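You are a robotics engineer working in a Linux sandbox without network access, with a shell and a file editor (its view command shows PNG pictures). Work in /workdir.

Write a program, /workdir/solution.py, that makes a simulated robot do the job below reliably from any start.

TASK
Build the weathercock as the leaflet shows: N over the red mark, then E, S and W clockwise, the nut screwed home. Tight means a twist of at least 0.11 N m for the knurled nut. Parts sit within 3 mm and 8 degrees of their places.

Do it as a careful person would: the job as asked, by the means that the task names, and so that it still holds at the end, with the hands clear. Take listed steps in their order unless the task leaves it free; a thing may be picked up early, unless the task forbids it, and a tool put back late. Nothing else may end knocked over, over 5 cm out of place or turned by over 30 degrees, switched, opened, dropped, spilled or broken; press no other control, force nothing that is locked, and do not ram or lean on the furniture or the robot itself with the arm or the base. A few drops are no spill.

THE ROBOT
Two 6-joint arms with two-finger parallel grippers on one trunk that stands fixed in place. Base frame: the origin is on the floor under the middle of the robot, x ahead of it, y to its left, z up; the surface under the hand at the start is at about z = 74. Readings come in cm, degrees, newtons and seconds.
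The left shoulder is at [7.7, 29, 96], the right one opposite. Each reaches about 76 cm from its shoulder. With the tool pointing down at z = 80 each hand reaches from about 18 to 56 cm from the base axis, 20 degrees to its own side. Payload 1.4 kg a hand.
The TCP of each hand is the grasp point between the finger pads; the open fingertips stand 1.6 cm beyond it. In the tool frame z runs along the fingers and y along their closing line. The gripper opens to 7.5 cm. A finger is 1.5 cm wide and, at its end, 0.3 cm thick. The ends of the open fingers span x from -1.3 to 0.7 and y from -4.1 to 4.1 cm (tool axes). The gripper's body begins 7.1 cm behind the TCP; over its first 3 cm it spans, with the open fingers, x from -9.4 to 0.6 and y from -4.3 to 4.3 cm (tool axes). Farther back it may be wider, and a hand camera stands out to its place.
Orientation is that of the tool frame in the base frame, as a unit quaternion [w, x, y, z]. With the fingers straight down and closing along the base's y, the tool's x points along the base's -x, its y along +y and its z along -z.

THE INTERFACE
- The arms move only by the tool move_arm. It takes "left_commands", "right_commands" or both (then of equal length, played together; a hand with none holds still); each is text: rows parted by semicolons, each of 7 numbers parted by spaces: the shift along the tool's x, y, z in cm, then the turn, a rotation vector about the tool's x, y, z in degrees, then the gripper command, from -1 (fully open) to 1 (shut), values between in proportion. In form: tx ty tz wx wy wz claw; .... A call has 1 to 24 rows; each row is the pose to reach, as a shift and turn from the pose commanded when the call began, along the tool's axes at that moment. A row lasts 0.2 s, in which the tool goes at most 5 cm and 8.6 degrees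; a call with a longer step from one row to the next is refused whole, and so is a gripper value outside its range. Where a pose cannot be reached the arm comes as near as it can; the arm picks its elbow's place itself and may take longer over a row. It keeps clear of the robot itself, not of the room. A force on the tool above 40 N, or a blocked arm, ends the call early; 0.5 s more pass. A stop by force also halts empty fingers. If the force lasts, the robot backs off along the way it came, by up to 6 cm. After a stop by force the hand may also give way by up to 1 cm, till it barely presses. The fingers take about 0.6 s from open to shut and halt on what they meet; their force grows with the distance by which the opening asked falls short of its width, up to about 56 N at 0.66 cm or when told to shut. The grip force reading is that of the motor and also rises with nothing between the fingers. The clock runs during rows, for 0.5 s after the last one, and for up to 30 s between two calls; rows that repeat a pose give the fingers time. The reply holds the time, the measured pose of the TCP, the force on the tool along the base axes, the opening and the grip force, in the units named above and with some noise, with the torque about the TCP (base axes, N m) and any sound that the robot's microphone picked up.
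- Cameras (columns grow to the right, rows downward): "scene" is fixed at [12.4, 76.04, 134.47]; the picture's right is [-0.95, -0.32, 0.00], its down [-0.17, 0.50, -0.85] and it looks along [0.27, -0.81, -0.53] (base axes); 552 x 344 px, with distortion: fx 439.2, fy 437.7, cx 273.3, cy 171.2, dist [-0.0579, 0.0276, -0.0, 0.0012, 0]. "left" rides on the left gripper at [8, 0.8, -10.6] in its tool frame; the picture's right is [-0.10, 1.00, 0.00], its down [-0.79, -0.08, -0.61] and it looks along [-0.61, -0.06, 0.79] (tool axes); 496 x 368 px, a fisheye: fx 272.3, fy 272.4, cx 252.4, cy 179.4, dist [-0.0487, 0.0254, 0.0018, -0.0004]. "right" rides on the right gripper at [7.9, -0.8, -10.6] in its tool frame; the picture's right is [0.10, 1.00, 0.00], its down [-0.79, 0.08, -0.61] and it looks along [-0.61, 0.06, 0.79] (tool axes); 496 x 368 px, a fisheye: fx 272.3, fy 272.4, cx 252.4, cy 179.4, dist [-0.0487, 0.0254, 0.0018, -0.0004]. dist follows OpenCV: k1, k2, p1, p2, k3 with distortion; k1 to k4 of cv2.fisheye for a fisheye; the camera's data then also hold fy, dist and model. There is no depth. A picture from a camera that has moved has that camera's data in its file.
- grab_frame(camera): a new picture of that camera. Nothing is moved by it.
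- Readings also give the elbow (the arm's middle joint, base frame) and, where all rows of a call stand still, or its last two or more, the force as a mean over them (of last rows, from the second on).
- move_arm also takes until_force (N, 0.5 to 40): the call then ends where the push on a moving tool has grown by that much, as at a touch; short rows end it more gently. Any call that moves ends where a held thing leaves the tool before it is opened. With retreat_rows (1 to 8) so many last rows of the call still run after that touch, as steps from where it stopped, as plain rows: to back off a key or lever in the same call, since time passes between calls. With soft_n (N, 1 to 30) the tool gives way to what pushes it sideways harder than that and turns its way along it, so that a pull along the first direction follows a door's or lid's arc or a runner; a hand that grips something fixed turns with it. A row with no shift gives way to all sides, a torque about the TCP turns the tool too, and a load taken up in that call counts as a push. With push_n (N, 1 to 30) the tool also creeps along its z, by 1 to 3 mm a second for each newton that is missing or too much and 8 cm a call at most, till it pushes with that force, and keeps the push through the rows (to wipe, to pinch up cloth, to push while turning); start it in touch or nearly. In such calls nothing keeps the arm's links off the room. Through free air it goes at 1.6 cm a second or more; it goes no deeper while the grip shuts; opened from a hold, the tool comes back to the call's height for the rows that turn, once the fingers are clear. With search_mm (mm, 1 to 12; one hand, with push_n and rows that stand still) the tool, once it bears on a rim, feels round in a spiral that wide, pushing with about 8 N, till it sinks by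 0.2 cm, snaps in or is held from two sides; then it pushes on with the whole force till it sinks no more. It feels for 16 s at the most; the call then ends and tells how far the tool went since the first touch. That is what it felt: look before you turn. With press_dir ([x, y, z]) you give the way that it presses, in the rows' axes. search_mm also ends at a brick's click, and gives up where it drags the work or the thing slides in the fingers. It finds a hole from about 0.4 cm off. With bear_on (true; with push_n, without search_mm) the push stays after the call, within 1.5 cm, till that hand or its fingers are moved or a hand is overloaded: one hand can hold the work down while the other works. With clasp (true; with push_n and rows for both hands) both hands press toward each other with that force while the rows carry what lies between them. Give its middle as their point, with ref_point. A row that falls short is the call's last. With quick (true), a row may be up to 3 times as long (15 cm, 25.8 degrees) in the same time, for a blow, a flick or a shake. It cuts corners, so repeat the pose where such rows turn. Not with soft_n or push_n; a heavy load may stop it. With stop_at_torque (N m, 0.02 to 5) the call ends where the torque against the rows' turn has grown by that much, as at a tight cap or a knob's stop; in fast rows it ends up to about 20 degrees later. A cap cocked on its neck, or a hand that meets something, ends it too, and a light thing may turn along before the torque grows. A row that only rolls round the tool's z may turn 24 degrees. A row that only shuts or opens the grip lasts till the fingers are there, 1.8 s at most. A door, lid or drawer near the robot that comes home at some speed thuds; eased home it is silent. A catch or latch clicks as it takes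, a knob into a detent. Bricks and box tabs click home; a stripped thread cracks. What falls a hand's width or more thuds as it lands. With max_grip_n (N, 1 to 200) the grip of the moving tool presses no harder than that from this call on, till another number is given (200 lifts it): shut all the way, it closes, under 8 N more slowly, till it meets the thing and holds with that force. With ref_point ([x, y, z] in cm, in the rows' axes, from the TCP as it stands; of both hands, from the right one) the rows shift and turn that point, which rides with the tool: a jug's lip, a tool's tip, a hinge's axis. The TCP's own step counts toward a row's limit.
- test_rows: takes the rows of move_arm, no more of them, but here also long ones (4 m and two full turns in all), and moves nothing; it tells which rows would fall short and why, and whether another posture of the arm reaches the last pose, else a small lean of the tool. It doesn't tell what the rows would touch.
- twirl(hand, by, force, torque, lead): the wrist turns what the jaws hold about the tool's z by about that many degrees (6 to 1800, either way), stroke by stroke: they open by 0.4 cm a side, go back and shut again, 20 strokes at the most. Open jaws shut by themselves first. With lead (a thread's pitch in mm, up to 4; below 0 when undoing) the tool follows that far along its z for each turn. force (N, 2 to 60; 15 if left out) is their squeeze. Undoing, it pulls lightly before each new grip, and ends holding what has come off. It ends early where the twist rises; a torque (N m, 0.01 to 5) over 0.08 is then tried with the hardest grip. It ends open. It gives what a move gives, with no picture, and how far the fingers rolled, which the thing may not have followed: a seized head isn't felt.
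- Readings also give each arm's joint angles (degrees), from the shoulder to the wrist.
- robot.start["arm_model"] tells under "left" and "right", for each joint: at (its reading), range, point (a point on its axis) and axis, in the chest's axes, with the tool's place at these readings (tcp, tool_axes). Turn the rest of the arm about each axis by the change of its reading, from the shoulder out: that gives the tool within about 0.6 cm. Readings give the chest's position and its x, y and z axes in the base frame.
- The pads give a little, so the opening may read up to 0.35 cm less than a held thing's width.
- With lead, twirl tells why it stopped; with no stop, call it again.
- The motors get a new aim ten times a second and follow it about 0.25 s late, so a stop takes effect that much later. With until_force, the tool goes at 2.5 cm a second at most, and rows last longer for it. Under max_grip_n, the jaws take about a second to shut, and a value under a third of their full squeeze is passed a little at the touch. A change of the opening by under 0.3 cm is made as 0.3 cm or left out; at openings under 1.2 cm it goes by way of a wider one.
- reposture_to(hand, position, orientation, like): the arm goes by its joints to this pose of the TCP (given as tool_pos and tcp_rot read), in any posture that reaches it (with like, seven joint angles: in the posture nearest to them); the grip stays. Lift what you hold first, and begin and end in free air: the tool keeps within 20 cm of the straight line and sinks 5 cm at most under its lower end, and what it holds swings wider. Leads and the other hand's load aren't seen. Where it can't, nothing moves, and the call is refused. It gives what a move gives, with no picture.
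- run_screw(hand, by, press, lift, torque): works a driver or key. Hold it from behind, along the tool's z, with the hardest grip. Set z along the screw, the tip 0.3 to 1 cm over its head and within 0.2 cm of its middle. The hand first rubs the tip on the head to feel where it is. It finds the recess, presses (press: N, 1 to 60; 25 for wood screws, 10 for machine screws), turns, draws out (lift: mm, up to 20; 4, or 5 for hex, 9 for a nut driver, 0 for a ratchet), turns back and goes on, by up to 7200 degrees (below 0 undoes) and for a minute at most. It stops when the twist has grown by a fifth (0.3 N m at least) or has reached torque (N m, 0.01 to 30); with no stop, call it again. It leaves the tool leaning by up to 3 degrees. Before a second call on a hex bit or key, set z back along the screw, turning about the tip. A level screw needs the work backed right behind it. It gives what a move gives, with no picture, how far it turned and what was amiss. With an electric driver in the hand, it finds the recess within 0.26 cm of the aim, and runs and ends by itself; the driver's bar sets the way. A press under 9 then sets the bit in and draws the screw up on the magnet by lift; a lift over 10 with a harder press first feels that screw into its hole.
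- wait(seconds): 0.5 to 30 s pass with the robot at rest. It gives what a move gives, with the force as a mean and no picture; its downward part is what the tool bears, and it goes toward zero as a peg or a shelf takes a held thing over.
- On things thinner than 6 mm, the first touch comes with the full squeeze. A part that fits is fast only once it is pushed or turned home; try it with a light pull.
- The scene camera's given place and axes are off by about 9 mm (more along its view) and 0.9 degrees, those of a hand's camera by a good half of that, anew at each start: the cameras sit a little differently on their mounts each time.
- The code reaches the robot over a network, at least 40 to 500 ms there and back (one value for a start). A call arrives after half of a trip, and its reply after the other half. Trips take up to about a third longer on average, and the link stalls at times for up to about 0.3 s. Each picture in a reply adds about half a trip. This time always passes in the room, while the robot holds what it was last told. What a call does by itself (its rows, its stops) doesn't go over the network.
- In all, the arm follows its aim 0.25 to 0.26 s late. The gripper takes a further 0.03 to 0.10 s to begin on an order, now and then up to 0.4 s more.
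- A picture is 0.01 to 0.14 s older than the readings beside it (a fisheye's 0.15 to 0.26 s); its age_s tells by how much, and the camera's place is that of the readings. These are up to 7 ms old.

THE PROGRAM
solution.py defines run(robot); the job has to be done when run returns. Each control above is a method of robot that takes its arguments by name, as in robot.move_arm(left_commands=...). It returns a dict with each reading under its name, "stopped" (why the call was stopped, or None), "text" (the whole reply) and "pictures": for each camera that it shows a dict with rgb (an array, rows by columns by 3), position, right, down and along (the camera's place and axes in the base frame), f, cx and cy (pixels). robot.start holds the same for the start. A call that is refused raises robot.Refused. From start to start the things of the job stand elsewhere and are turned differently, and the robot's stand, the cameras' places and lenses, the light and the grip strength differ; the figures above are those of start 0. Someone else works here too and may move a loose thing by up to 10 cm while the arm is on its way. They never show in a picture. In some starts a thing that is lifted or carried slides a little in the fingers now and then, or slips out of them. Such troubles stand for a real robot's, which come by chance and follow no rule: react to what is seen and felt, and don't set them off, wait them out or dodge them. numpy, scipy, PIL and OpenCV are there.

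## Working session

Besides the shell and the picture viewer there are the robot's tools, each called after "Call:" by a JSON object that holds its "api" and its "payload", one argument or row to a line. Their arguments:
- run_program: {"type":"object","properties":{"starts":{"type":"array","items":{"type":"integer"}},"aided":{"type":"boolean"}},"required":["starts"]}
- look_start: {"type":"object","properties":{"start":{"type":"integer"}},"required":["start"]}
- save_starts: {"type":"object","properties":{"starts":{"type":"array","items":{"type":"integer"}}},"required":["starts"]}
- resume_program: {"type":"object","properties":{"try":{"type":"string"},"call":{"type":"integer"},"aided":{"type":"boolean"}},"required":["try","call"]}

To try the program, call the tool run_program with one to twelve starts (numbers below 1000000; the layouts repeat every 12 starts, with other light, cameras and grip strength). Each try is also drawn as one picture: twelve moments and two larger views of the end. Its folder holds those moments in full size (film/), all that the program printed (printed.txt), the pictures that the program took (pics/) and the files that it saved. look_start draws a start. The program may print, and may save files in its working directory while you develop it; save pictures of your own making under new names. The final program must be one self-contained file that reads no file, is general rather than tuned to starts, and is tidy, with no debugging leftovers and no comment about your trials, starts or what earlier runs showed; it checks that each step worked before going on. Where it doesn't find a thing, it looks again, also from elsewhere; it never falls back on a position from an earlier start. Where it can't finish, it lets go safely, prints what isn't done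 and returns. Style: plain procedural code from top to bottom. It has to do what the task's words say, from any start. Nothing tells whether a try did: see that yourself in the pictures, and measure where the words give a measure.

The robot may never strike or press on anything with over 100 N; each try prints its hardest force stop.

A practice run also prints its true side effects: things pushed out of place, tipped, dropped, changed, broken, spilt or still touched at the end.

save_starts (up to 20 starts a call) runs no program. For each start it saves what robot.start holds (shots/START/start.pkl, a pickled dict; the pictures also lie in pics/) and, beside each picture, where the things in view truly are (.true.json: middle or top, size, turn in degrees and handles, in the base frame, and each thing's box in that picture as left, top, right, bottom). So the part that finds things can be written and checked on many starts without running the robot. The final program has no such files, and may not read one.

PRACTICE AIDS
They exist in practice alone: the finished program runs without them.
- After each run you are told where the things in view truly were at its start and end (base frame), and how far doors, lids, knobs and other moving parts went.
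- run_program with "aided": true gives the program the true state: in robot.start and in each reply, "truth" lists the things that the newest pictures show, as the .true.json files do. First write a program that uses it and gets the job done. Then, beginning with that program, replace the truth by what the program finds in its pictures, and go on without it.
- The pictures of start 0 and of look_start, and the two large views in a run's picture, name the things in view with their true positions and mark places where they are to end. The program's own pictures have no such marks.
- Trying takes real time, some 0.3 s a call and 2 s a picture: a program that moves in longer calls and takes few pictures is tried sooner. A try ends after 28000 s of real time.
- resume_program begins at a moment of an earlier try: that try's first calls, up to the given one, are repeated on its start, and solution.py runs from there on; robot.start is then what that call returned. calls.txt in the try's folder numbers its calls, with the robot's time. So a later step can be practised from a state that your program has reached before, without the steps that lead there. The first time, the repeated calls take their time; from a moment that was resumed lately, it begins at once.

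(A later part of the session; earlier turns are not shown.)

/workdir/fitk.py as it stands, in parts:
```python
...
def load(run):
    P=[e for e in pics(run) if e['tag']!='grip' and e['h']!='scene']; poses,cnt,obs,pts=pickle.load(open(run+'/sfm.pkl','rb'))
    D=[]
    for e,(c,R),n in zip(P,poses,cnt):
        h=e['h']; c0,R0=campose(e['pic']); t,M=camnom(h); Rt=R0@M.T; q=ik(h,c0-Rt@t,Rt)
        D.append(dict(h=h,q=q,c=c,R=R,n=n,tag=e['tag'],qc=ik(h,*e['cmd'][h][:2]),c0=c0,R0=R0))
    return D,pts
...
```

View /workdir/v/a.png

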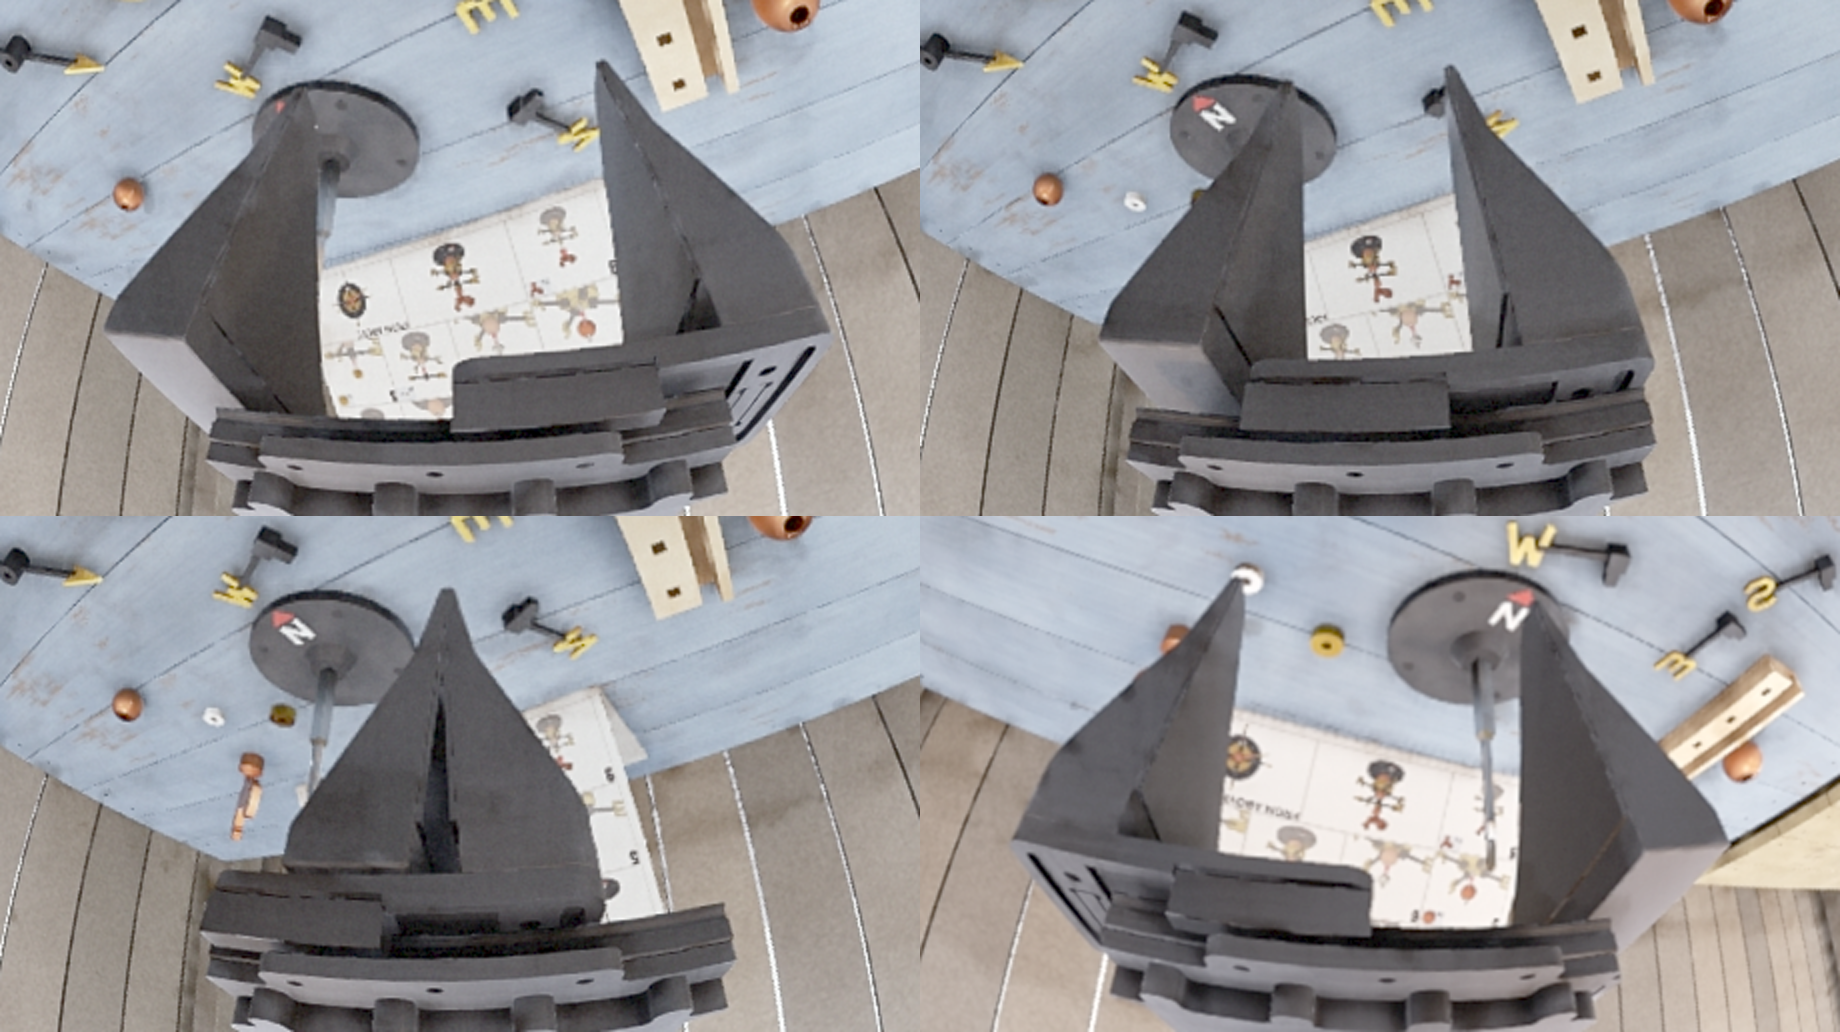

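```bash
cd /workdir && ls -la && cat build.sh && cat src/a_geometry.py && cat src/b_motion.py && cat dev_base.py
```

```text
total 184
drwxr-xr-x  9 agent agent  4096 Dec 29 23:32 .
drwxr-xr-x 22 root  root   4096 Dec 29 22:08 ..
drwxr-xr-x  2 agent agent  4096 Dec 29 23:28 __pycache__
-rwxr-xr-x  1 agent agent   271 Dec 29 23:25 build.sh
-rw-r--r--  1 agent agent    81 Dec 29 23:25 dev_base.py
-rw-r--r--  1 agent agent  1301 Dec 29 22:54 e2.py
-rw-r--r--  1 agent agent  1617 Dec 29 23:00 e3.py
-rw-r--r--  1 agent agent  1043 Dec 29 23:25 e4.py
-rw-r--r--  1 agent agent  1237 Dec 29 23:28 e5.py
-rw-r--r--  1 agent agent  2387 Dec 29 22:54 explore_lib.py
-rw-r--r--  1 agent agent 45802 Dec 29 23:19 fit3.pkl
-rw-r--r--  1 agent agent  1051 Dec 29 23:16 fitk.py
-rw-r--r--  1 agent agent  1800 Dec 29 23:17 fitk2.py
-rw-r--r--  1 agent agent  2044 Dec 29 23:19 fitk3.py
-rw-r--r--  1 agent agent  2398 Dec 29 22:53 kin.py
-rw-r--r--  1 agent agent 10350 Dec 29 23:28 lib.py
-rwxr-xr-x  1 agent agent   141 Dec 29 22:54 mk.sh
-rw-r--r--  1 agent agent  1024 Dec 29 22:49 mont.py
drwxr-xr-x  2 agent agent  4096 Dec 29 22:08 pics
-rw-r--r--  1 agent agent   511 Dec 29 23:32 plot.py
drwxr-xr-x  9 agent agent  4096 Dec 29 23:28 runs
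-rw-r--r--  1 agent agent  1851 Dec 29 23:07 sfm.py
-rw-r--r--  1 agent agent  4286 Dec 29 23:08 sfm2.py
-rw-r--r--  1 agent agent   949 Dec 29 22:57 sheet.py
drwxr-xr-x 14 agent agent  4096 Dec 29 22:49 shots
-rw-r--r--  1 agent agent 11668 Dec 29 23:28 solution.py
drwxr-xr-x  2 agent agent  4096 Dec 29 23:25 src
drwxr-xr-x  3 agent agent  4096 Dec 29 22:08 start0
drwxr-xr-x  2 agent agent  4096 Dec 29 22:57 v
#!/bin/bash
# ./build.sh            -> final program;  ./build.sh tail.py -> program with a dev tail
cd /workdir
if [ -z "$1" ]; then cat src/*.py > solution.py; else cat src/*.py dev_base.py "$@" > solution.py; fi
cat src/*.py > lib.py
python3 -m py_compile solution.py
"""Builds the weathercock with two arms that calibrate themselves from their hand cameras.

Lengths are in cm and angles in degrees. A pose is a 4 x 4 matrix in the base frame.
"""
import itertools
import math

import cv2
import numpy as np
import scipy.sparse as sparse
from scipy.spatial import ConvexHull
from scipy.spatial.transform import Rotation

TABLE = 74.0
HANDS = ("left", "right")
SIDE = {"left": 1, "right": -1}
OTHER = {"left": "right", "right": "left"}


class Failed(Exception):
    """A step did not work; the text says which and why."""


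# ---------------------------------------------------------------- poses

def shift(x=0.0, y=0.0, z=0.0):
    pose = np.eye(4)
    pose[:3, 3] = x, y, z
    return pose


def turn(axis, angle):
    """A turn about the axis "x", "y" or "z"."""
    i, j = {"x": (1, 2), "y": (2, 0), "z": (0, 1)}[axis]
    c, s = math.cos(math.radians(angle)), math.sin(math.radians(angle))
    pose = np.eye(4)
    pose[i, i], pose[i, j], pose[j, i], pose[j, j] = c, -s, s, c
    return pose


def twist(step):
    """The pose of a shift (three numbers) and a rotation vector (three more)."""
    pose = shift(*step[:3])
    pose[:3, :3] = cv2.Rodrigues(np.radians(np.array(step[3:], float)))[0]
    return pose


def untwist(pose):
    return np.r_[pose[:3, 3], Rotation.from_matrix(pose[:3, :3]).as_rotvec(degrees=True)]


def inverse(pose):
    back = np.eye(4)
    back[:3, :3] = pose[:3, :3].T
    back[:3, 3] = -pose[:3, :3].T @ pose[:3, 3]
    return back


def carry(pose, points):
    return np.asarray(points, float) @ pose[:3, :3].T + pose[:3, 3]


def about(point, move):
    """The move, given in base axes, made about a point."""
    return shift(*point) @ move @ shift(*-np.asarray(point, float))


def length(vectors):
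    return np.linalg.norm(vectors, axis=-1)


def unit(vectors):
    return vectors / (length(vectors)[..., None] + 1e-12)


def wrap(angle, period=360.0):
    return (angle + period / 2) % period - period / 2


def heading(vector):
    return math.degrees(math.atan2(vector[1], vector[0]))


def angle_between(a, b):
    return math.degrees(math.acos(np.clip(unit(np.asarray(a, float)) @ unit(np.asarray(b, float)), -1, 1)))


def gap_between(a, b):
    """How far two poses are apart: distance and angle."""
    step = untwist(inverse(a) @ b)
    return length(step[:3]), length(step[3:])


def tool_pose(point, azimuth, tilt, roll=0.0):
    """The tool at a point, its fingers leaning by tilt from straight down toward the azimuth."""
    return shift(*point) @ turn("z", azimuth) @ turn("y", 180 - tilt) @ turn("z", roll)


# ---------------------------------------------------------------- the arms' kinematics

LOW = np.array([-148.0, -88, 2, -88, 2, -118])
HIGH = np.array([173.0, 118, 175, 88, 178, 118])
UPPER_ARM, FOREARM = 26.4, math.hypot(6, 24.5)
STRAIGHT = math.degrees(math.atan2(6, 24.5))
WRIST_TO_TOOL = shift(4.4, 0, 16.63)
LINK_MASS = np.array([1.4, 1.0, 0.45, 0.4, 0.7])
FLEX = np.array([0, 0.03, 0.07, 0.35, 0.75, 0])
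SLACK = np.array([0, 0, 0, 0.12, 0, 0])
arms = {hand: {"offset": np.zeros(6), "load": 0.0, "held": None} for hand in HANDS}


def chain(hand, q):
    """The frames of the six joints and of the tool."""
    s = SIDE[hand]
    frames = [shift(6, 30 * s, 96) @ turn("z", -s * q[0])]
    frames.append(frames[-1] @ shift(2, 0, 0) @ turn("y", q[1]))
    frames.append(frames[-1] @ shift(0, 0, UPPER_ARM) @ turn("y", q[2]))
    frames.append(frames[-1] @ shift(-6, 0, 24.5) @ turn("y", q[3]))
    frames.append(frames[-1] @ shift(0, 0, 7.4) @ turn("x", -s * (q[4] - 90)))
    frames.append(frames[-1] @ turn("z", -s * q[5]))
    frames.append(frames[-1] @ WRIST_TO_TOOL)
    return np.array(frames)


def joint_axes(hand, frames):
    s = SIDE[hand]
    return frames[np.arange(6), :3, [2, 1, 1, 1, 0, 2]] * np.array([-s, 1, 1, 1, -s, -s])[:, None]


def jacobian(hand, frames, point):
    """Shift of a point on the hand (rows 0 to 2) and its turn (rows 3 to 5) for a degree of each joint."""
    axes = joint_axes(hand, frames)
    return np.vstack([np.radians(np.cross(axes, point - frames[:6, :3, 3])).T, axes.T])


def joints_of(hand, pose):
    """The joint angles that give a tool pose, or None beyond the reach."""
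    s = SIDE[hand]
    wrist = pose[:3, 3] - pose[:3, :3] @ WRIST_TO_TOOL[:3, 3] - (6, 30 * s, 96)
    swing = heading(wrist)
    m = turn("z", -swing)[:3, :3] @ pose[:3, :3]
    pitch = math.atan2(m[0, 2], m[2, 2])
    pitch += 2 * math.pi * (pitch < -0.5)
    out = math.hypot(wrist[0], wrist[1]) - 2 - 7.4 * math.sin(pitch)
    up = wrist[2] - 7.4 * math.cos(pitch)
    bend = (out ** 2 + up ** 2 - UPPER_ARM ** 2 - FOREARM ** 2) / (2 * UPPER_ARM * FOREARM)
    if abs(bend) > 1:
        return None
    shoulder = math.degrees(math.atan2(out, up)
                            - math.atan2(FOREARM * math.sqrt(1 - bend ** 2), UPPER_ARM + FOREARM * bend))
    elbow = math.degrees(math.acos(bend)) + STRAIGHT
    yaw = 90 + s * math.degrees(math.asin(max(-1.0, min(1.0, m[1, 2]))))
    roll = -s * math.degrees(math.atan2(m[1, 0], m[1, 1]))
    return np.array([-s * swing, shoulder, elbow, math.degrees(pitch) - shoulder - elbow, yaw, roll])


def sag(hand, q):
    """How far the links hang past the motors under their weight."""
    frames = chain(hand, q)
    at = frames[:, :3, 3]
    middles = np.array([(at[1] + at[2]) / 2, (at[2] + at[3]) / 2, (at[3] + at[4]) / 2, at[4],
                        carry(frames[5], [0.5, 0, 7]), at[6]])
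    mass = np.triu(np.ones((6, 6)), -1) * np.r_[LINK_MASS, arms[hand]["load"]]
    lever = mass @ middles - mass.sum(1)[:, None] * at[:6]
    axes = joint_axes(hand, frames)
    torque = 0.0981 * (lever[:, 0] * axes[:, 1] - lever[:, 1] * axes[:, 0])
    return FLEX * torque + SLACK * np.tanh(torque / 0.03)


def true_chain(hand, q):
    """The frames of the links where they truly are, at the readings q."""
    return chain(hand, q + arms[hand]["offset"] + sag(hand, q))


def readings_for(hand, pose):
    """The joint readings at which the tool truly has the pose, or None beyond the reach."""
    q = joints_of(hand, pose)
    if q is None:
        return None
    q = q - arms[hand]["offset"]
    return q - sag(hand, q)


def joint_room(hand, q):
    """Degrees left to the nearest joint's end, to the stretched elbow or to the wrist's dead point."""
    if q is None:
        return -99.0
    stretch = min(q[2], q[2] + arms[hand]["offset"][2]) - STRAIGHT - 4
    return min((q - LOW).min(), (HIGH - q).min(), stretch / 2, 80 - abs(q[4] - 90))


# ---------------------------------------------------------------- moving

FRICTION = np.array([0.25, 0.70, 0.45, 0.33, 0.48, 0.42])
WIDEST = 7.5
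link = {}


def read(reply):
    """Takes the readings out of a reply; the tool's position refines the rounded joint angles."""
    link["reply"] = reply
    for hand, arm in arms.items():
        q = np.array(reply[hand + "_joint angles"], float)[[0, 1, 3, 4, 5, 6]]
        frames = chain(hand, q)
        moves = jacobian(hand, frames, frames[6, :3, 3])[:3]
        miss = np.array(reply[hand + "_tool_pos"]) - frames[6, :3, 3]
        arm["q"] = q + moves.T @ np.linalg.solve(moves @ moves.T + 0.01 * np.eye(3), miss)
        arm["gap"] = reply[hand + "_finger_gap"]


def connect(robot):
    link["robot"] = robot
    read(robot.start)
    for arm in arms.values():
        arm.update(aim=arm["q"].copy(), way=np.zeros(6), bias=np.zeros(6), opening=WIDEST, adrift=False)


def tool(hand):
    """Where the tool truly is."""
    return true_chain(hand, arms[hand]["q"])[6]


def send(hand, aims, **options):
    """Plays a list of joint aims as rows; false if the robot ended the move early."""
    arm = arms[hand]
    poses = [chain(hand, arm["aim"])[6]]
    steps = []
    for before, after in zip([arm["aim"]] + aims, aims):
        distance, angle = gap_between(poses[-1], chain(hand, after)[6])
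        count = max(1, math.ceil(max(distance / 4.2, angle / 7.5)))
        for k in range(1, count + 1):
            steps.append(before + (after - before) * k / count)
            poses.append(chain(hand, steps[-1])[6])
    claw = 1 - 2 * arm["opening"] / WIDEST
    for first in range(0, len(steps), 24):
        rows = [np.r_[untwist(inverse(poses[first]) @ pose), claw] for pose in poses[first + 1:first + 25]]
        text = "; ".join(" ".join("%.4f" % value for value in row) for row in rows)
        reply = link["robot"].move_arm(**{hand + "_commands": text}, **options)
        read(reply)
        arm["aim"] = steps[first + len(rows) - 1]
        if reply["stopped"] or any("out of reach" in key for key in reply):
            arm.update(aim=arm["q"].copy(), way=np.zeros(6), adrift=True)
            return False
    return True


def follow(hand, path, **options):
    """Runs through joint readings, each joint's aim leading by its friction in the way that it goes."""
    arm = arms[hand]
    here, way, aims = arm["q"].copy(), arm["way"].copy(), []
    for q in path:
        moving = abs(q - here) > 0.025
        way = np.where(moving, np.sign(q - here), way)
        if not aims and (way != arm["way"]).any():
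            aims.append(here + arm["bias"] + 0.8 * FRICTION * way)
        here = np.where(moving, q, here)
        aims.append(q + arm["bias"] + FRICTION * way)
    aims = [np.clip(aim, LOW + 0.3, HIGH - 0.3) for aim in aims]
    for aim in aims:
        aim[2] = max(aim[2], STRAIGHT + 3)
    arm["way"] = way
    return send(hand, aims + aims[-1:], **options)


def learn_bias(hand):
    """In free air, what the joints lag beyond their friction is a bias of the motors."""
    arm = arms[hand]
    arm["bias"] = np.clip(arm["aim"] - arm["q"] - FRICTION * arm["way"], -4, 4)


def settle(hand, q, within=0.06, tries=6):
    """Creeps up on the joint readings q in free air."""
    arm = arms[hand]
    for _ in range(tries):
        distance, angle = gap_between(chain(hand, q)[6], chain(hand, arm["q"])[6])
        if distance < within and angle < 5 * within:
            break
        miss = q - arm["q"]
        way = np.where(abs(miss) > (0.03, 0.03, 0.05, 0.08, 0.08, 0.15), np.sign(miss), arm["way"])
        aim = arm["aim"] + miss * (way == np.sign(miss)) + 0.7 * FRICTION * (way - arm["way"])
        arm["way"] = way
        if not send(hand, [np.clip(aim, LOW + 0.3, HIGH - 0.3)] * 2):
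            break
    learn_bias(hand)


import pickle, time
np.set_printoptions(precision=2,suppress=True,linewidth=200)
```

```bash
cd /workdir && cat sheet.py plot.py sfm.py sfm2.py; ls runs runs/*|head -100; ls v | head -100
```

```text
import pickle,sys,numpy as np,cv2
def sheet(ims,cols,out,scale=1,labels=None):
    ims=[cv2.resize(np.ascontiguousarray(i),None,fx=scale,fy=scale,interpolation=cv2.INTER_CUBIC) for i in ims]
    if labels: 
        for i,l in zip(ims,labels): cv2.putText(i,str(l),(30,22),0,0.6,(255,0,0),2)
    H=max(i.shape[0] for i in ims);W=max(i.shape[1] for i in ims)
    ims=[cv2.copyMakeBorder(i,0,H-i.shape[0],0,W-i.shape[1],0) for i in ims]
    while len(ims)%cols: ims.append(ims[0]*0)
    cv2.imwrite(out,np.vstack([np.hstack(ims[i:i+cols]) for i in range(0,len(ims),cols)])[...,::-1])
def pics(run): return [e for e in pickle.load(open(run+'/log.pkl','rb')) if e['kind']=='pic']
if __name__=='__main__':
    P=pics(sys.argv[1]); idx=eval(sys.argv[2]); cols=int(sys.argv[3]); sc=float(sys.argv[4])
    sheet([P[i]['pic']['rgb'][::-1,::-1] if P[i]['h']!='scene' else P[i]['pic']['rgb'] for i in idx],cols,'v/a.png',sc,[f"{i} {P[i]['tag']}" for i in idx])
import numpy as np, cv2
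def plot(series,w=420,h=260,title=''):
    im=np.full((h,w,3),255,np.uint8); lo=min(np.min(s) for s in series); hi=max(np.max(s) for s in series)+1e-9
    for s,c in zip(series,[(255,0,0),(0,0,255),(0,150,0),(0,0,0),(200,0,200),(0,180,180)]):
        p=np.c_[10+np.arange(len(s))*(w-20)/max(1,len(s)-1),h-10-(np.array(s)-lo)/(hi-lo)*(h-30)].astype(np.int32); cv2.polylines(im,[p],False,c,1,cv2.LINE_AA)
    cv2.putText(im,'%s %.2f..%.2f'%(title,lo,hi),(5,14),0,.45,(0,0,0),1); return im
import numpy as np, cv2, pickle, sys
from kin import *
from sheet import pics, sheet
from scipy.optimize import least_squares
from scipy.sparse import lil_matrix
np.set_printoptions(precision=2,suppress=True,linewidth=200)
FX,FY,CX,CY=272.3,272.4,252.4,179.4; K=[-0.0487,0.0254,0.0018,-0.0004]
def proj(X):
    r=np.hypot(X[...,0],X[...,1])+1e-12; t=np.arctan2(r,X[...,2]); t2=t*t
    d=t*(1+t2*(K[0]+t2*(K[1]+t2*(K[2]+t2*K[3]))))/r
    return np.stack([CX+FX*d*X[...,0],CY+FY*d*X[...,1]],-1)
def rays(uv):
    x=(uv[...,0]-CX)/FX;y=(uv[...,1]-CY)/FY; d=np.hypot(x,y)+1e-12; t=d.copy()
    for _ in range(8):
        t2=t*t; t=d/(1+t2*(K[0]+t2*(K[1]+t2*(K[2]+t2*K[3]))))
    return np.stack([np.sin(t)*x/d,np.sin(t)*y/d,np.cos(t)],-1)
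def campose(p): return np.array(p['position']),Rot.from_matrix(np.array([p['right'],p['down'],p['along']]).T).as_matrix()
def gmask(P):
    st=np.array([e['pic']['rgb'].max(2) for e in P if e['tag']!='grip'])
    m=(np.percentile(st,60,axis=0)<85).astype(np.uint8)
    m=cv2.morphologyEx(m,cv2.MORPH_CLOSE,np.ones((15,15),np.uint8)); m[330:,100:400]=1
    return cv2.dilate(m,np.ones((7,7),np.uint8))==0
def ortho(im,mask,c,R,res=0.125,x0=10,y0=-75,nx=760,ny=1200):
    X,Y=np.meshgrid(x0+res*np.arange(nx),y0+res*np.arange(ny),indexing='ij')
    W=np.stack([X,Y,X*0+74],-1)-c; uv=proj(W@R).astype(np.float32)
    o=cv2.remap(im,uv[...,0],uv[...,1],cv2.INTER_CUBIC); m=cv2.remap(mask.astype(np.uint8),uv[...,0],uv[...,1],cv2.INTER_NEAREST)>0
    d=np.linalg.norm(W,axis=-1); m&=(d<62)&(-W[...,2]/d>0.35)
    return o,m,uv
if __name__=='__main__':
    P=pics(sys.argv[1]); out=[]
    for h in SIDE:
        Q=[e for e in P if e['h']==h]; mk=gmask(Q)
        for i in [0,5,20]:
            o,m,_=ortho(Q[i]['pic']['rgb'],mk,*campose(Q[i]['pic'])); out.append((o*m[...,None])[::-1,::-1])
    sheet(out,3,'v/a.png',0.5)
from sfm import *
import scipy.sparse as sp, scipy.sparse.linalg as sla
def tracks(P,poses,masks,search=22,nn=12):
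    O=[]
    for e,(c,R) in zip(P,poses):
        o,m,uv=ortho(e['pic']['rgb'],masks[e['h']],c,R)
        f=np.log(o.astype(np.float32)+12); g=np.clip(128+110*(f-cv2.GaussianBlur(f,(0,0),6)),0,255).astype(np.uint8)
        O.append((g,cv2.erode(m.astype(np.uint8),np.ones((21,21),np.uint8))))
    obs=[];pts=[];H=10
    small=np.array([o[1][::8,::8].ravel() for o in O]).astype(np.float32); ov=small@small.T
    C=np.array([p[0] for p in poses])
    def back(i,x,y):
        W=np.array([10+.125*y,-75+.125*x,74]); return proj((W-poses[i][0])@poses[i][1]),W
    for i,(g,m) in enumerate(O):
        cs=cv2.goodFeaturesToTrack(np.ascontiguousarray(cv2.GaussianBlur(g[...,0],(0,0),1)),60,0.01,14,mask=m,blockSize=9)
        if cs is None: continue
        sc=ov[i]/(np.linalg.norm(C-C[i],axis=1)+12); sc[i]=0
        nb=np.argsort(-sc)[:nn*3]; nb=np.r_[nb[:nn//2],np.random.default_rng(i).choice(nb[nn//2:],nn,replace=False)]
        for x,y in cs[:,0].astype(int):
            if min(x,y)<H+search+1 or x>=1200-H-search-1 or y>=760-H-search-1: continue
            T=g[y-H:y+H+1,x-H:x+H+1]; tr=[]
            for j in nb:
                if not O[j][1][y,x]: continue
                r=cv2.matchTemplate(O[j][0][y-H-search:y+H+search+1,x-H-search:x+H+search+1],T,cv2.TM_CCOEFF_NORMED)
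                _,mx,_,(a,b)=cv2.minMaxLoc(r)
                if mx<0.8 or min(a,b)<1 or max(a,b)>=2*search or not O[j][1][y+b-search,x+a-search]: continue
                r2=r.copy(); r2[max(0,b-3):b+4,max(0,a-3):a+4]=-1
                if r2.max()>mx-0.08: continue
                dx=.5*(r[b,a-1]-r[b,a+1])/(r[b,a-1]-2*mx+r[b,a+1]); dy=.5*(r[b-1,a]-r[b+1,a])/(r[b-1,a]-2*mx+r[b+1,a])
                tr.append((j,len(pts),*back(j,x+a-search+dx,y+b-search+dy)[0]))
            if len(tr)>=2:
                uv,W=back(i,x,y); obs+=tr+[(i,len(pts),*uv)]; pts.append(W)
    return np.array(obs),np.array(pts)
def ba(poses,prior,obs,pts,it=14):
    C=np.array([p[0] for p in poses]);R=np.array([p[1] for p in poses]);pts=pts.copy()
    C0=np.array([p[0] for p in prior]);R0=np.array([p[1] for p in prior])
    ci=obs[:,0].astype(int);pi=obs[:,1].astype(int);n=len(C);m=len(pts);N=len(obs)
    for k in range(it):
        Xc=np.einsum('ni,nij->nj',pts[pi]-C[ci],R[ci]); u=proj(Xc); r=u-obs[:,2:]
        J=np.stack([(proj(Xc+1e-4*np.eye(3)[a])-u)/1e-4 for a in range(3)],-1)
        Jp=np.einsum('nab,ncb->nac',J,R[ci]); Jr=np.cross(Jp,(pts[pi]-C[ci])[:,None,:])
        s=max(0.4,6*0.6**k); w=1/np.sqrt(1+(r**2).sum(1)/s**2)/0.3
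        V=np.concatenate([-Jp,Jr,Jp],-1)*w[:,None,None]
        cols=np.concatenate([ci[:,None]*6+np.arange(6),6*n+pi[:,None]*3+np.arange(3)],1)
        A=sp.csr_matrix((V.ravel(),(np.repeat(np.arange(2*N),9),np.repeat(cols,2,0).ravel())),shape=(2*N,6*n+3*m))
        dz=pts[:,2]-74
        wz=1/1.5**2+ (1/0.1**2/(1+(dz/0.1)**2)**2 if k>3 else 0)*np.ones(m)
        pw=np.r_[np.tile([1/1.**2]*3+[1/.06**2]*3,n),np.c_[np.full((m,2),1e-4),wz].ravel()]
        pr=np.r_[np.c_[C-C0,Rot.from_matrix(R@R0.transpose(0,2,1)).as_rotvec()].ravel(),np.c_[np.zeros((m,2)),dz].ravel()]
        Hh=(A.T@A+sp.diags(pw)).tocsr(); b=-(A.T@(r*w[:,None]).ravel()+pw*pr)
        Hcc=Hh[:6*n,:6*n].toarray();Hcp=Hh[:6*n,6*n:];Hpp=Hh[6*n:,6*n:].tobsr((3,3))
        Hi=sp.bsr_matrix((np.linalg.inv(Hpp.data),Hpp.indices,Hpp.indptr)).tocsr()
        Y=Hcp@Hi; Sx=Hcc-(Y@Hcp.T).toarray(); dc=np.linalg.solve(Sx,b[:6*n]-Y@b[6*n:]); dp=Hi@(b[6*n:]-Hcp.T@dc)
        dc=dc.reshape(n,6); C+=dc[:,:3]; R=Rot.from_rotvec(dc[:,3:]).as_matrix()@R; pts+=dp.reshape(m,3)
    e=np.linalg.norm(r,axis=1)
    print('obs',N,'median err',np.median(e),'inl',(e<1).mean(),'z hist',np.histogram(pts[:,2],np.arange(73,78,.25))[0])
    return list(zip(C,R)),pts,np.bincount(ci,e<1,n)
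if __name__=='__main__':
    run=sys.argv[1]; P=[e for e in pics(run) if e['tag']!='grip' and e['h']!='scene']
    masks={h:gmask([e for e in P if e['h']==h]) for h in SIDE}
    prior=[campose(e['pic']) for e in P]; poses=prior
    for search in (26,10,6):
        obs,pts=tracks(P,poses,masks,search); poses,pts,cnt=ba(poses,prior,obs,pts)
    print(cnt)
    pickle.dump((poses,cnt,obs,pts),open(run+'/sfm.pkl','wb'))
runs:
002_start1
003_start0
004_start0
005_start0
005_start12
006_start0
007_start0

runs/002_start1:
pics

runs/003_start0:
calls.txt
film
film.png
pics
printed.txt
solution.py

runs/004_start0:
calls.txt
film
film.png
log.pkl
pics
printed.txt
solution.py

runs/005_start0:
calls.txt
film
film.png
log.pkl
pics
printed.txt
sfm.pkl
solution.py

runs/005_start12:
calls.txt
film
film.png
log.pkl
pics
printed.txt
sfm.pkl
solution.py

runs/006_start0:
calls.txt
film
film.png
pics
printed.txt
solution.py

runs/007_start0:
calls.txt
film
film.png
o.pkl
pics
printed.txt
solution.py
a.png
all_left.png
all_right.png
all_scene.png
b.png
```

View /workdir/start0/pics/000_scene.png

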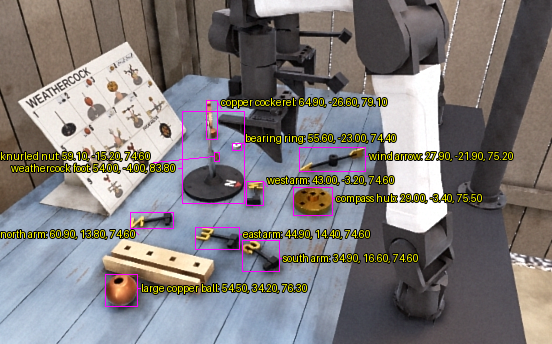

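```bash
cd /workdir && python3 sheet.py runs/004_start0 "[0,1,2,3,4,5,6,7]" 4 1.0; cp v/a.png v/leaf.png; python3 sheet.py runs/004_start0 "[8,9,10,11,12,13]" 3 1.2; cp v/a.png v/spin.png; cat shots/0/*scene*.true.json 2>/dev/null || ls shots/0 shots/0/pics
```

```text
shots/0:
pics
start.pkl

shots/0/pics:
000_left.json
000_left.png
000_left.true.json
000_right.json
000_right.png
000_right.true.json
000_scene.json
000_scene.png
000_scene.true.json
```

View /workdir/v/leaf.png

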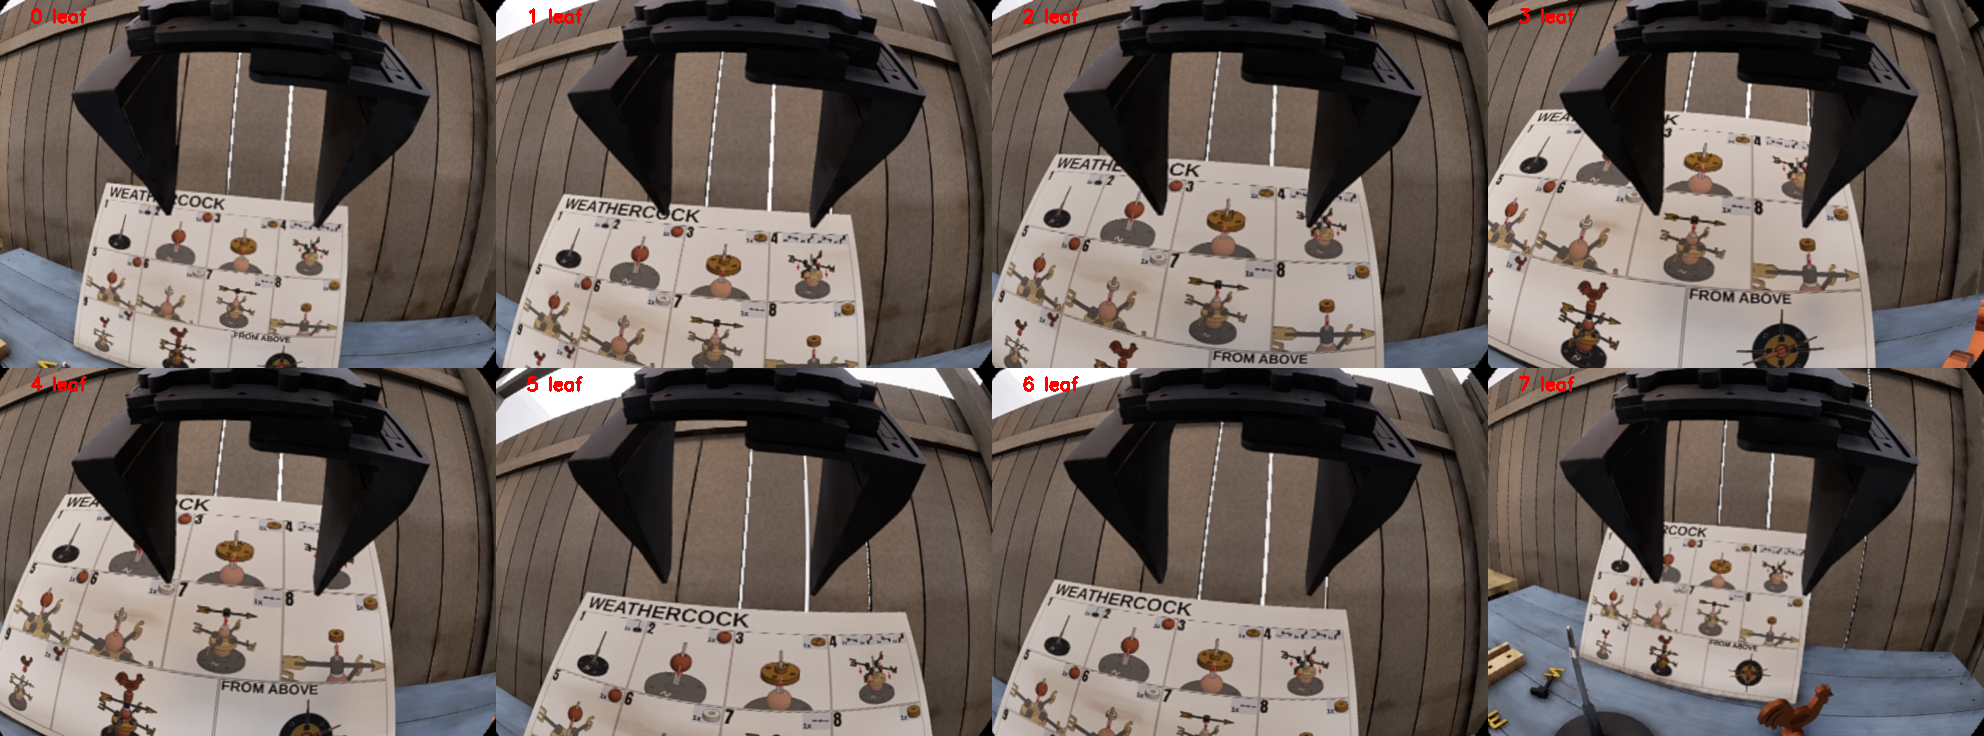

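View /workdir/v/spin.png

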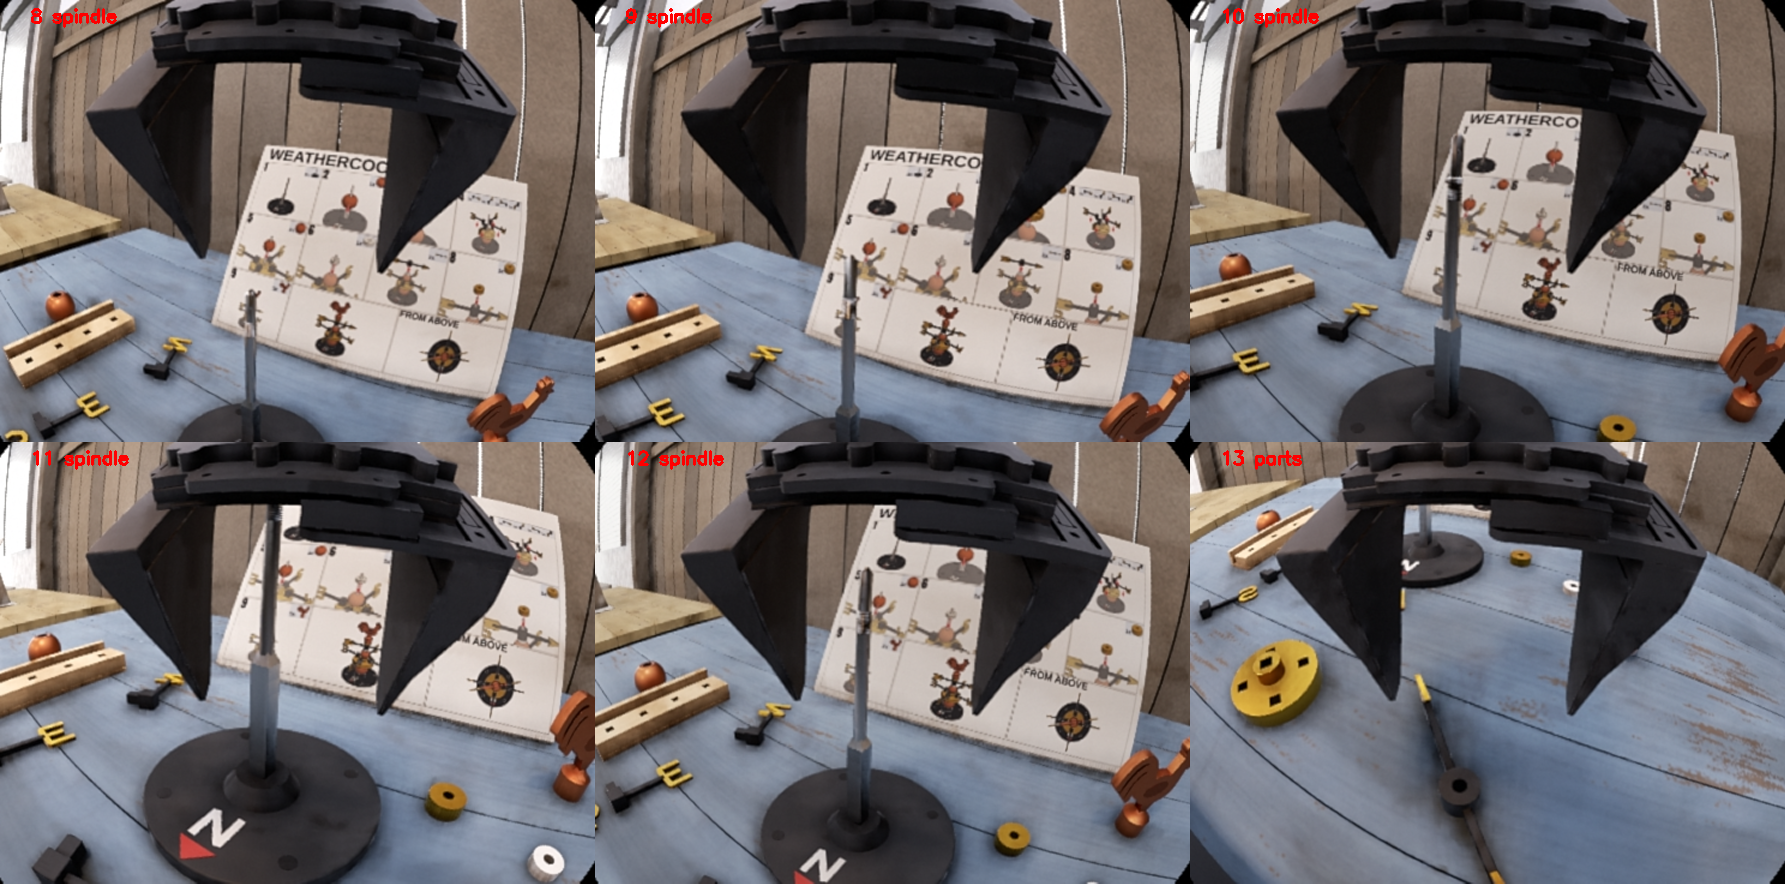

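```bash
cd /workdir && python3 - <<'E'
import json,glob
for s in range(12):
    d={}
    for f in glob.glob(f'shots/{s}/pics/*.true.json'):
        j=json.load(open(f))
        if s==0 and 'scene' in f: print(json.dumps(j)[:1500])
        for t in (j if isinstance(j,list) else j.get('things',j)):
            d[t['name']]=t
    print(s,'; '.join(f"{n.split()[-2][:5] if n.endswith('arm') or n.endswith('ball') and 0 else n[:9]} {t.get('middle',t.get('top'))} {t.get('turn')}" for n,t in sorted(d.items())))
E
```

```text
{"time_s": 0.0, "things": [{"name": "large copper ball", "centre": [54.5, 34.2, 76.3], "size": [5.4, 5.1, 4.6], "yaw": -177.0, "tilt": 0, "foot_top_z": [74.0, 78.6], "box": [105, 274, 137, 306]}, {"name": "compass hub", "centre": [29.0, -3.4, 75.5], "size": [8.6, 8.6, 3.0], "yaw": -35.0, "tilt": 0, "foot_top_z": [74.0, 77.0], "box": [293, 187, 332, 215]}, {"name": "north arm", "centre": [60.9, 13.8, 74.6], "size": [8.9, 1.6, 4.2], "yaw": 27.0, "tilt": 90, "foot_top_z": [73.4, 75.7], "box": [130, 212, 173, 228]}, {"name": "east arm", "centre": [44.9, 14.4, 74.6], "size": [8.9, 1.6, 4.2], "yaw": -1.0, "tilt": 90, "foot_top_z": [73.4, 75.7], "box": [195, 227, 239, 249]}, {"name": "south arm", "centre": [34.9, 16.6, 74.6], "size": [9.0, 1.6, 4.2], "yaw": -29.0, "tilt": 90, "foot_top_z": [73.4, 75.7], "box": [242, 240, 279, 271]}, {"name": "west arm", "centre": [43.0, -3.2, 74.6], "size": [9.1, 1.6, 4.3], "yaw": -67.0, "tilt": 90, "foot_top_z": [73.4, 75.7], "box": [246, 181, 263, 205]}, {"name": "small copper ball", "centre": [47.5, -29.6, 75.6], "size": [3.8, 3.6, 3.2], "yaw": 73.0, "tilt": 0, "foot_top_z": [74.0, 77.2]}, {"name": "bearing ring", "centre": [55.6, -23.0, 74.4], "size": [2.4, 2.4, 0.8], "yaw": -138.0, "tilt": 0, "foot_top_z": [74.0, 74.8], "box":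 [232, 143, 241, 150]}, {"name": "wind arrow", "centre": [27.9, -21.9, 75.2], "size": [20.4, 2.4, 2.4], "yaw": 45.0, "tilt": 0, "foot_top_z": [74.0, 76.4], "box": [299, 147, 365, 171]}, {"name": "copper cockerel", "centre"
0 bearing r None None; compass h None None; copper co None None; east None None; knurled n None None; large cop None None; north None None; small cop None None; south None None; weatherco None None; west None None; wind arro None None
1 bearing r None None; compass h None None; copper co None None; east None None; knurled n None None; large cop None None; north None None; small cop None None; south None None; weatherco None None; west None None; wind arro None None
2 bearing r None None; compass h None None; copper co None None; east None None; knurled n None None; large cop None None; north None None; small cop None None; south None None; weatherco None None; west None None; wind arro None None
3 bearing r None None; compass h None None; copper co None None; east None None; knurled n None None; large cop None None; north None None; small cop None None; south None None; west None None; wind arro None None
4 bearing r None None; compass h None None; copper co None None; east None None; knurled n None None; large cop None None; north None None; small cop None None; south None None; weatherco None None; west None None; wind arro None None
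5 bearing r None None; compass h None None; copper co None None; east None None; knurled n None None; large cop None None; north None None; small cop None None; south None None; weatherco None None; west None None; wind arro None None
6 bearing r None None; compass h None None; copper co None None; east None None; knurled n None None; large cop None None; north None None; small cop None None; south None None; weatherco None None; west None None; wind arro None None
7 bearing r None None; compass h None None; copper co None None; east None None; knurled n None None; large cop None None; north None None; small cop None None; south None None; west None None; wind arro None None
8 bearing r None None; compass h None None; copper co None None; east None None; knurled n None None; large cop None None; north None None; small cop None None; south None None; weatherco None None; west None None; wind arro None None
9 bearing r None None; compass h None None; copper co None None; east None None; knurled n None None; large cop None None; north None None; small cop None None; south None None; weatherco None None; west None None; wind arro None None
10 bearing r None None; compass h None None; copper co None None; east None None; knurled n None None; large cop None None; north None None; small cop None None; south None None; weatherco None None; west None None; wind arro None None
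11 bearing r None None; compass h None None; copper co None None; east None None; knurled n None None; large cop None None; north None None; small cop None None; south None None; weatherco None None; west None None; wind arro None None
```

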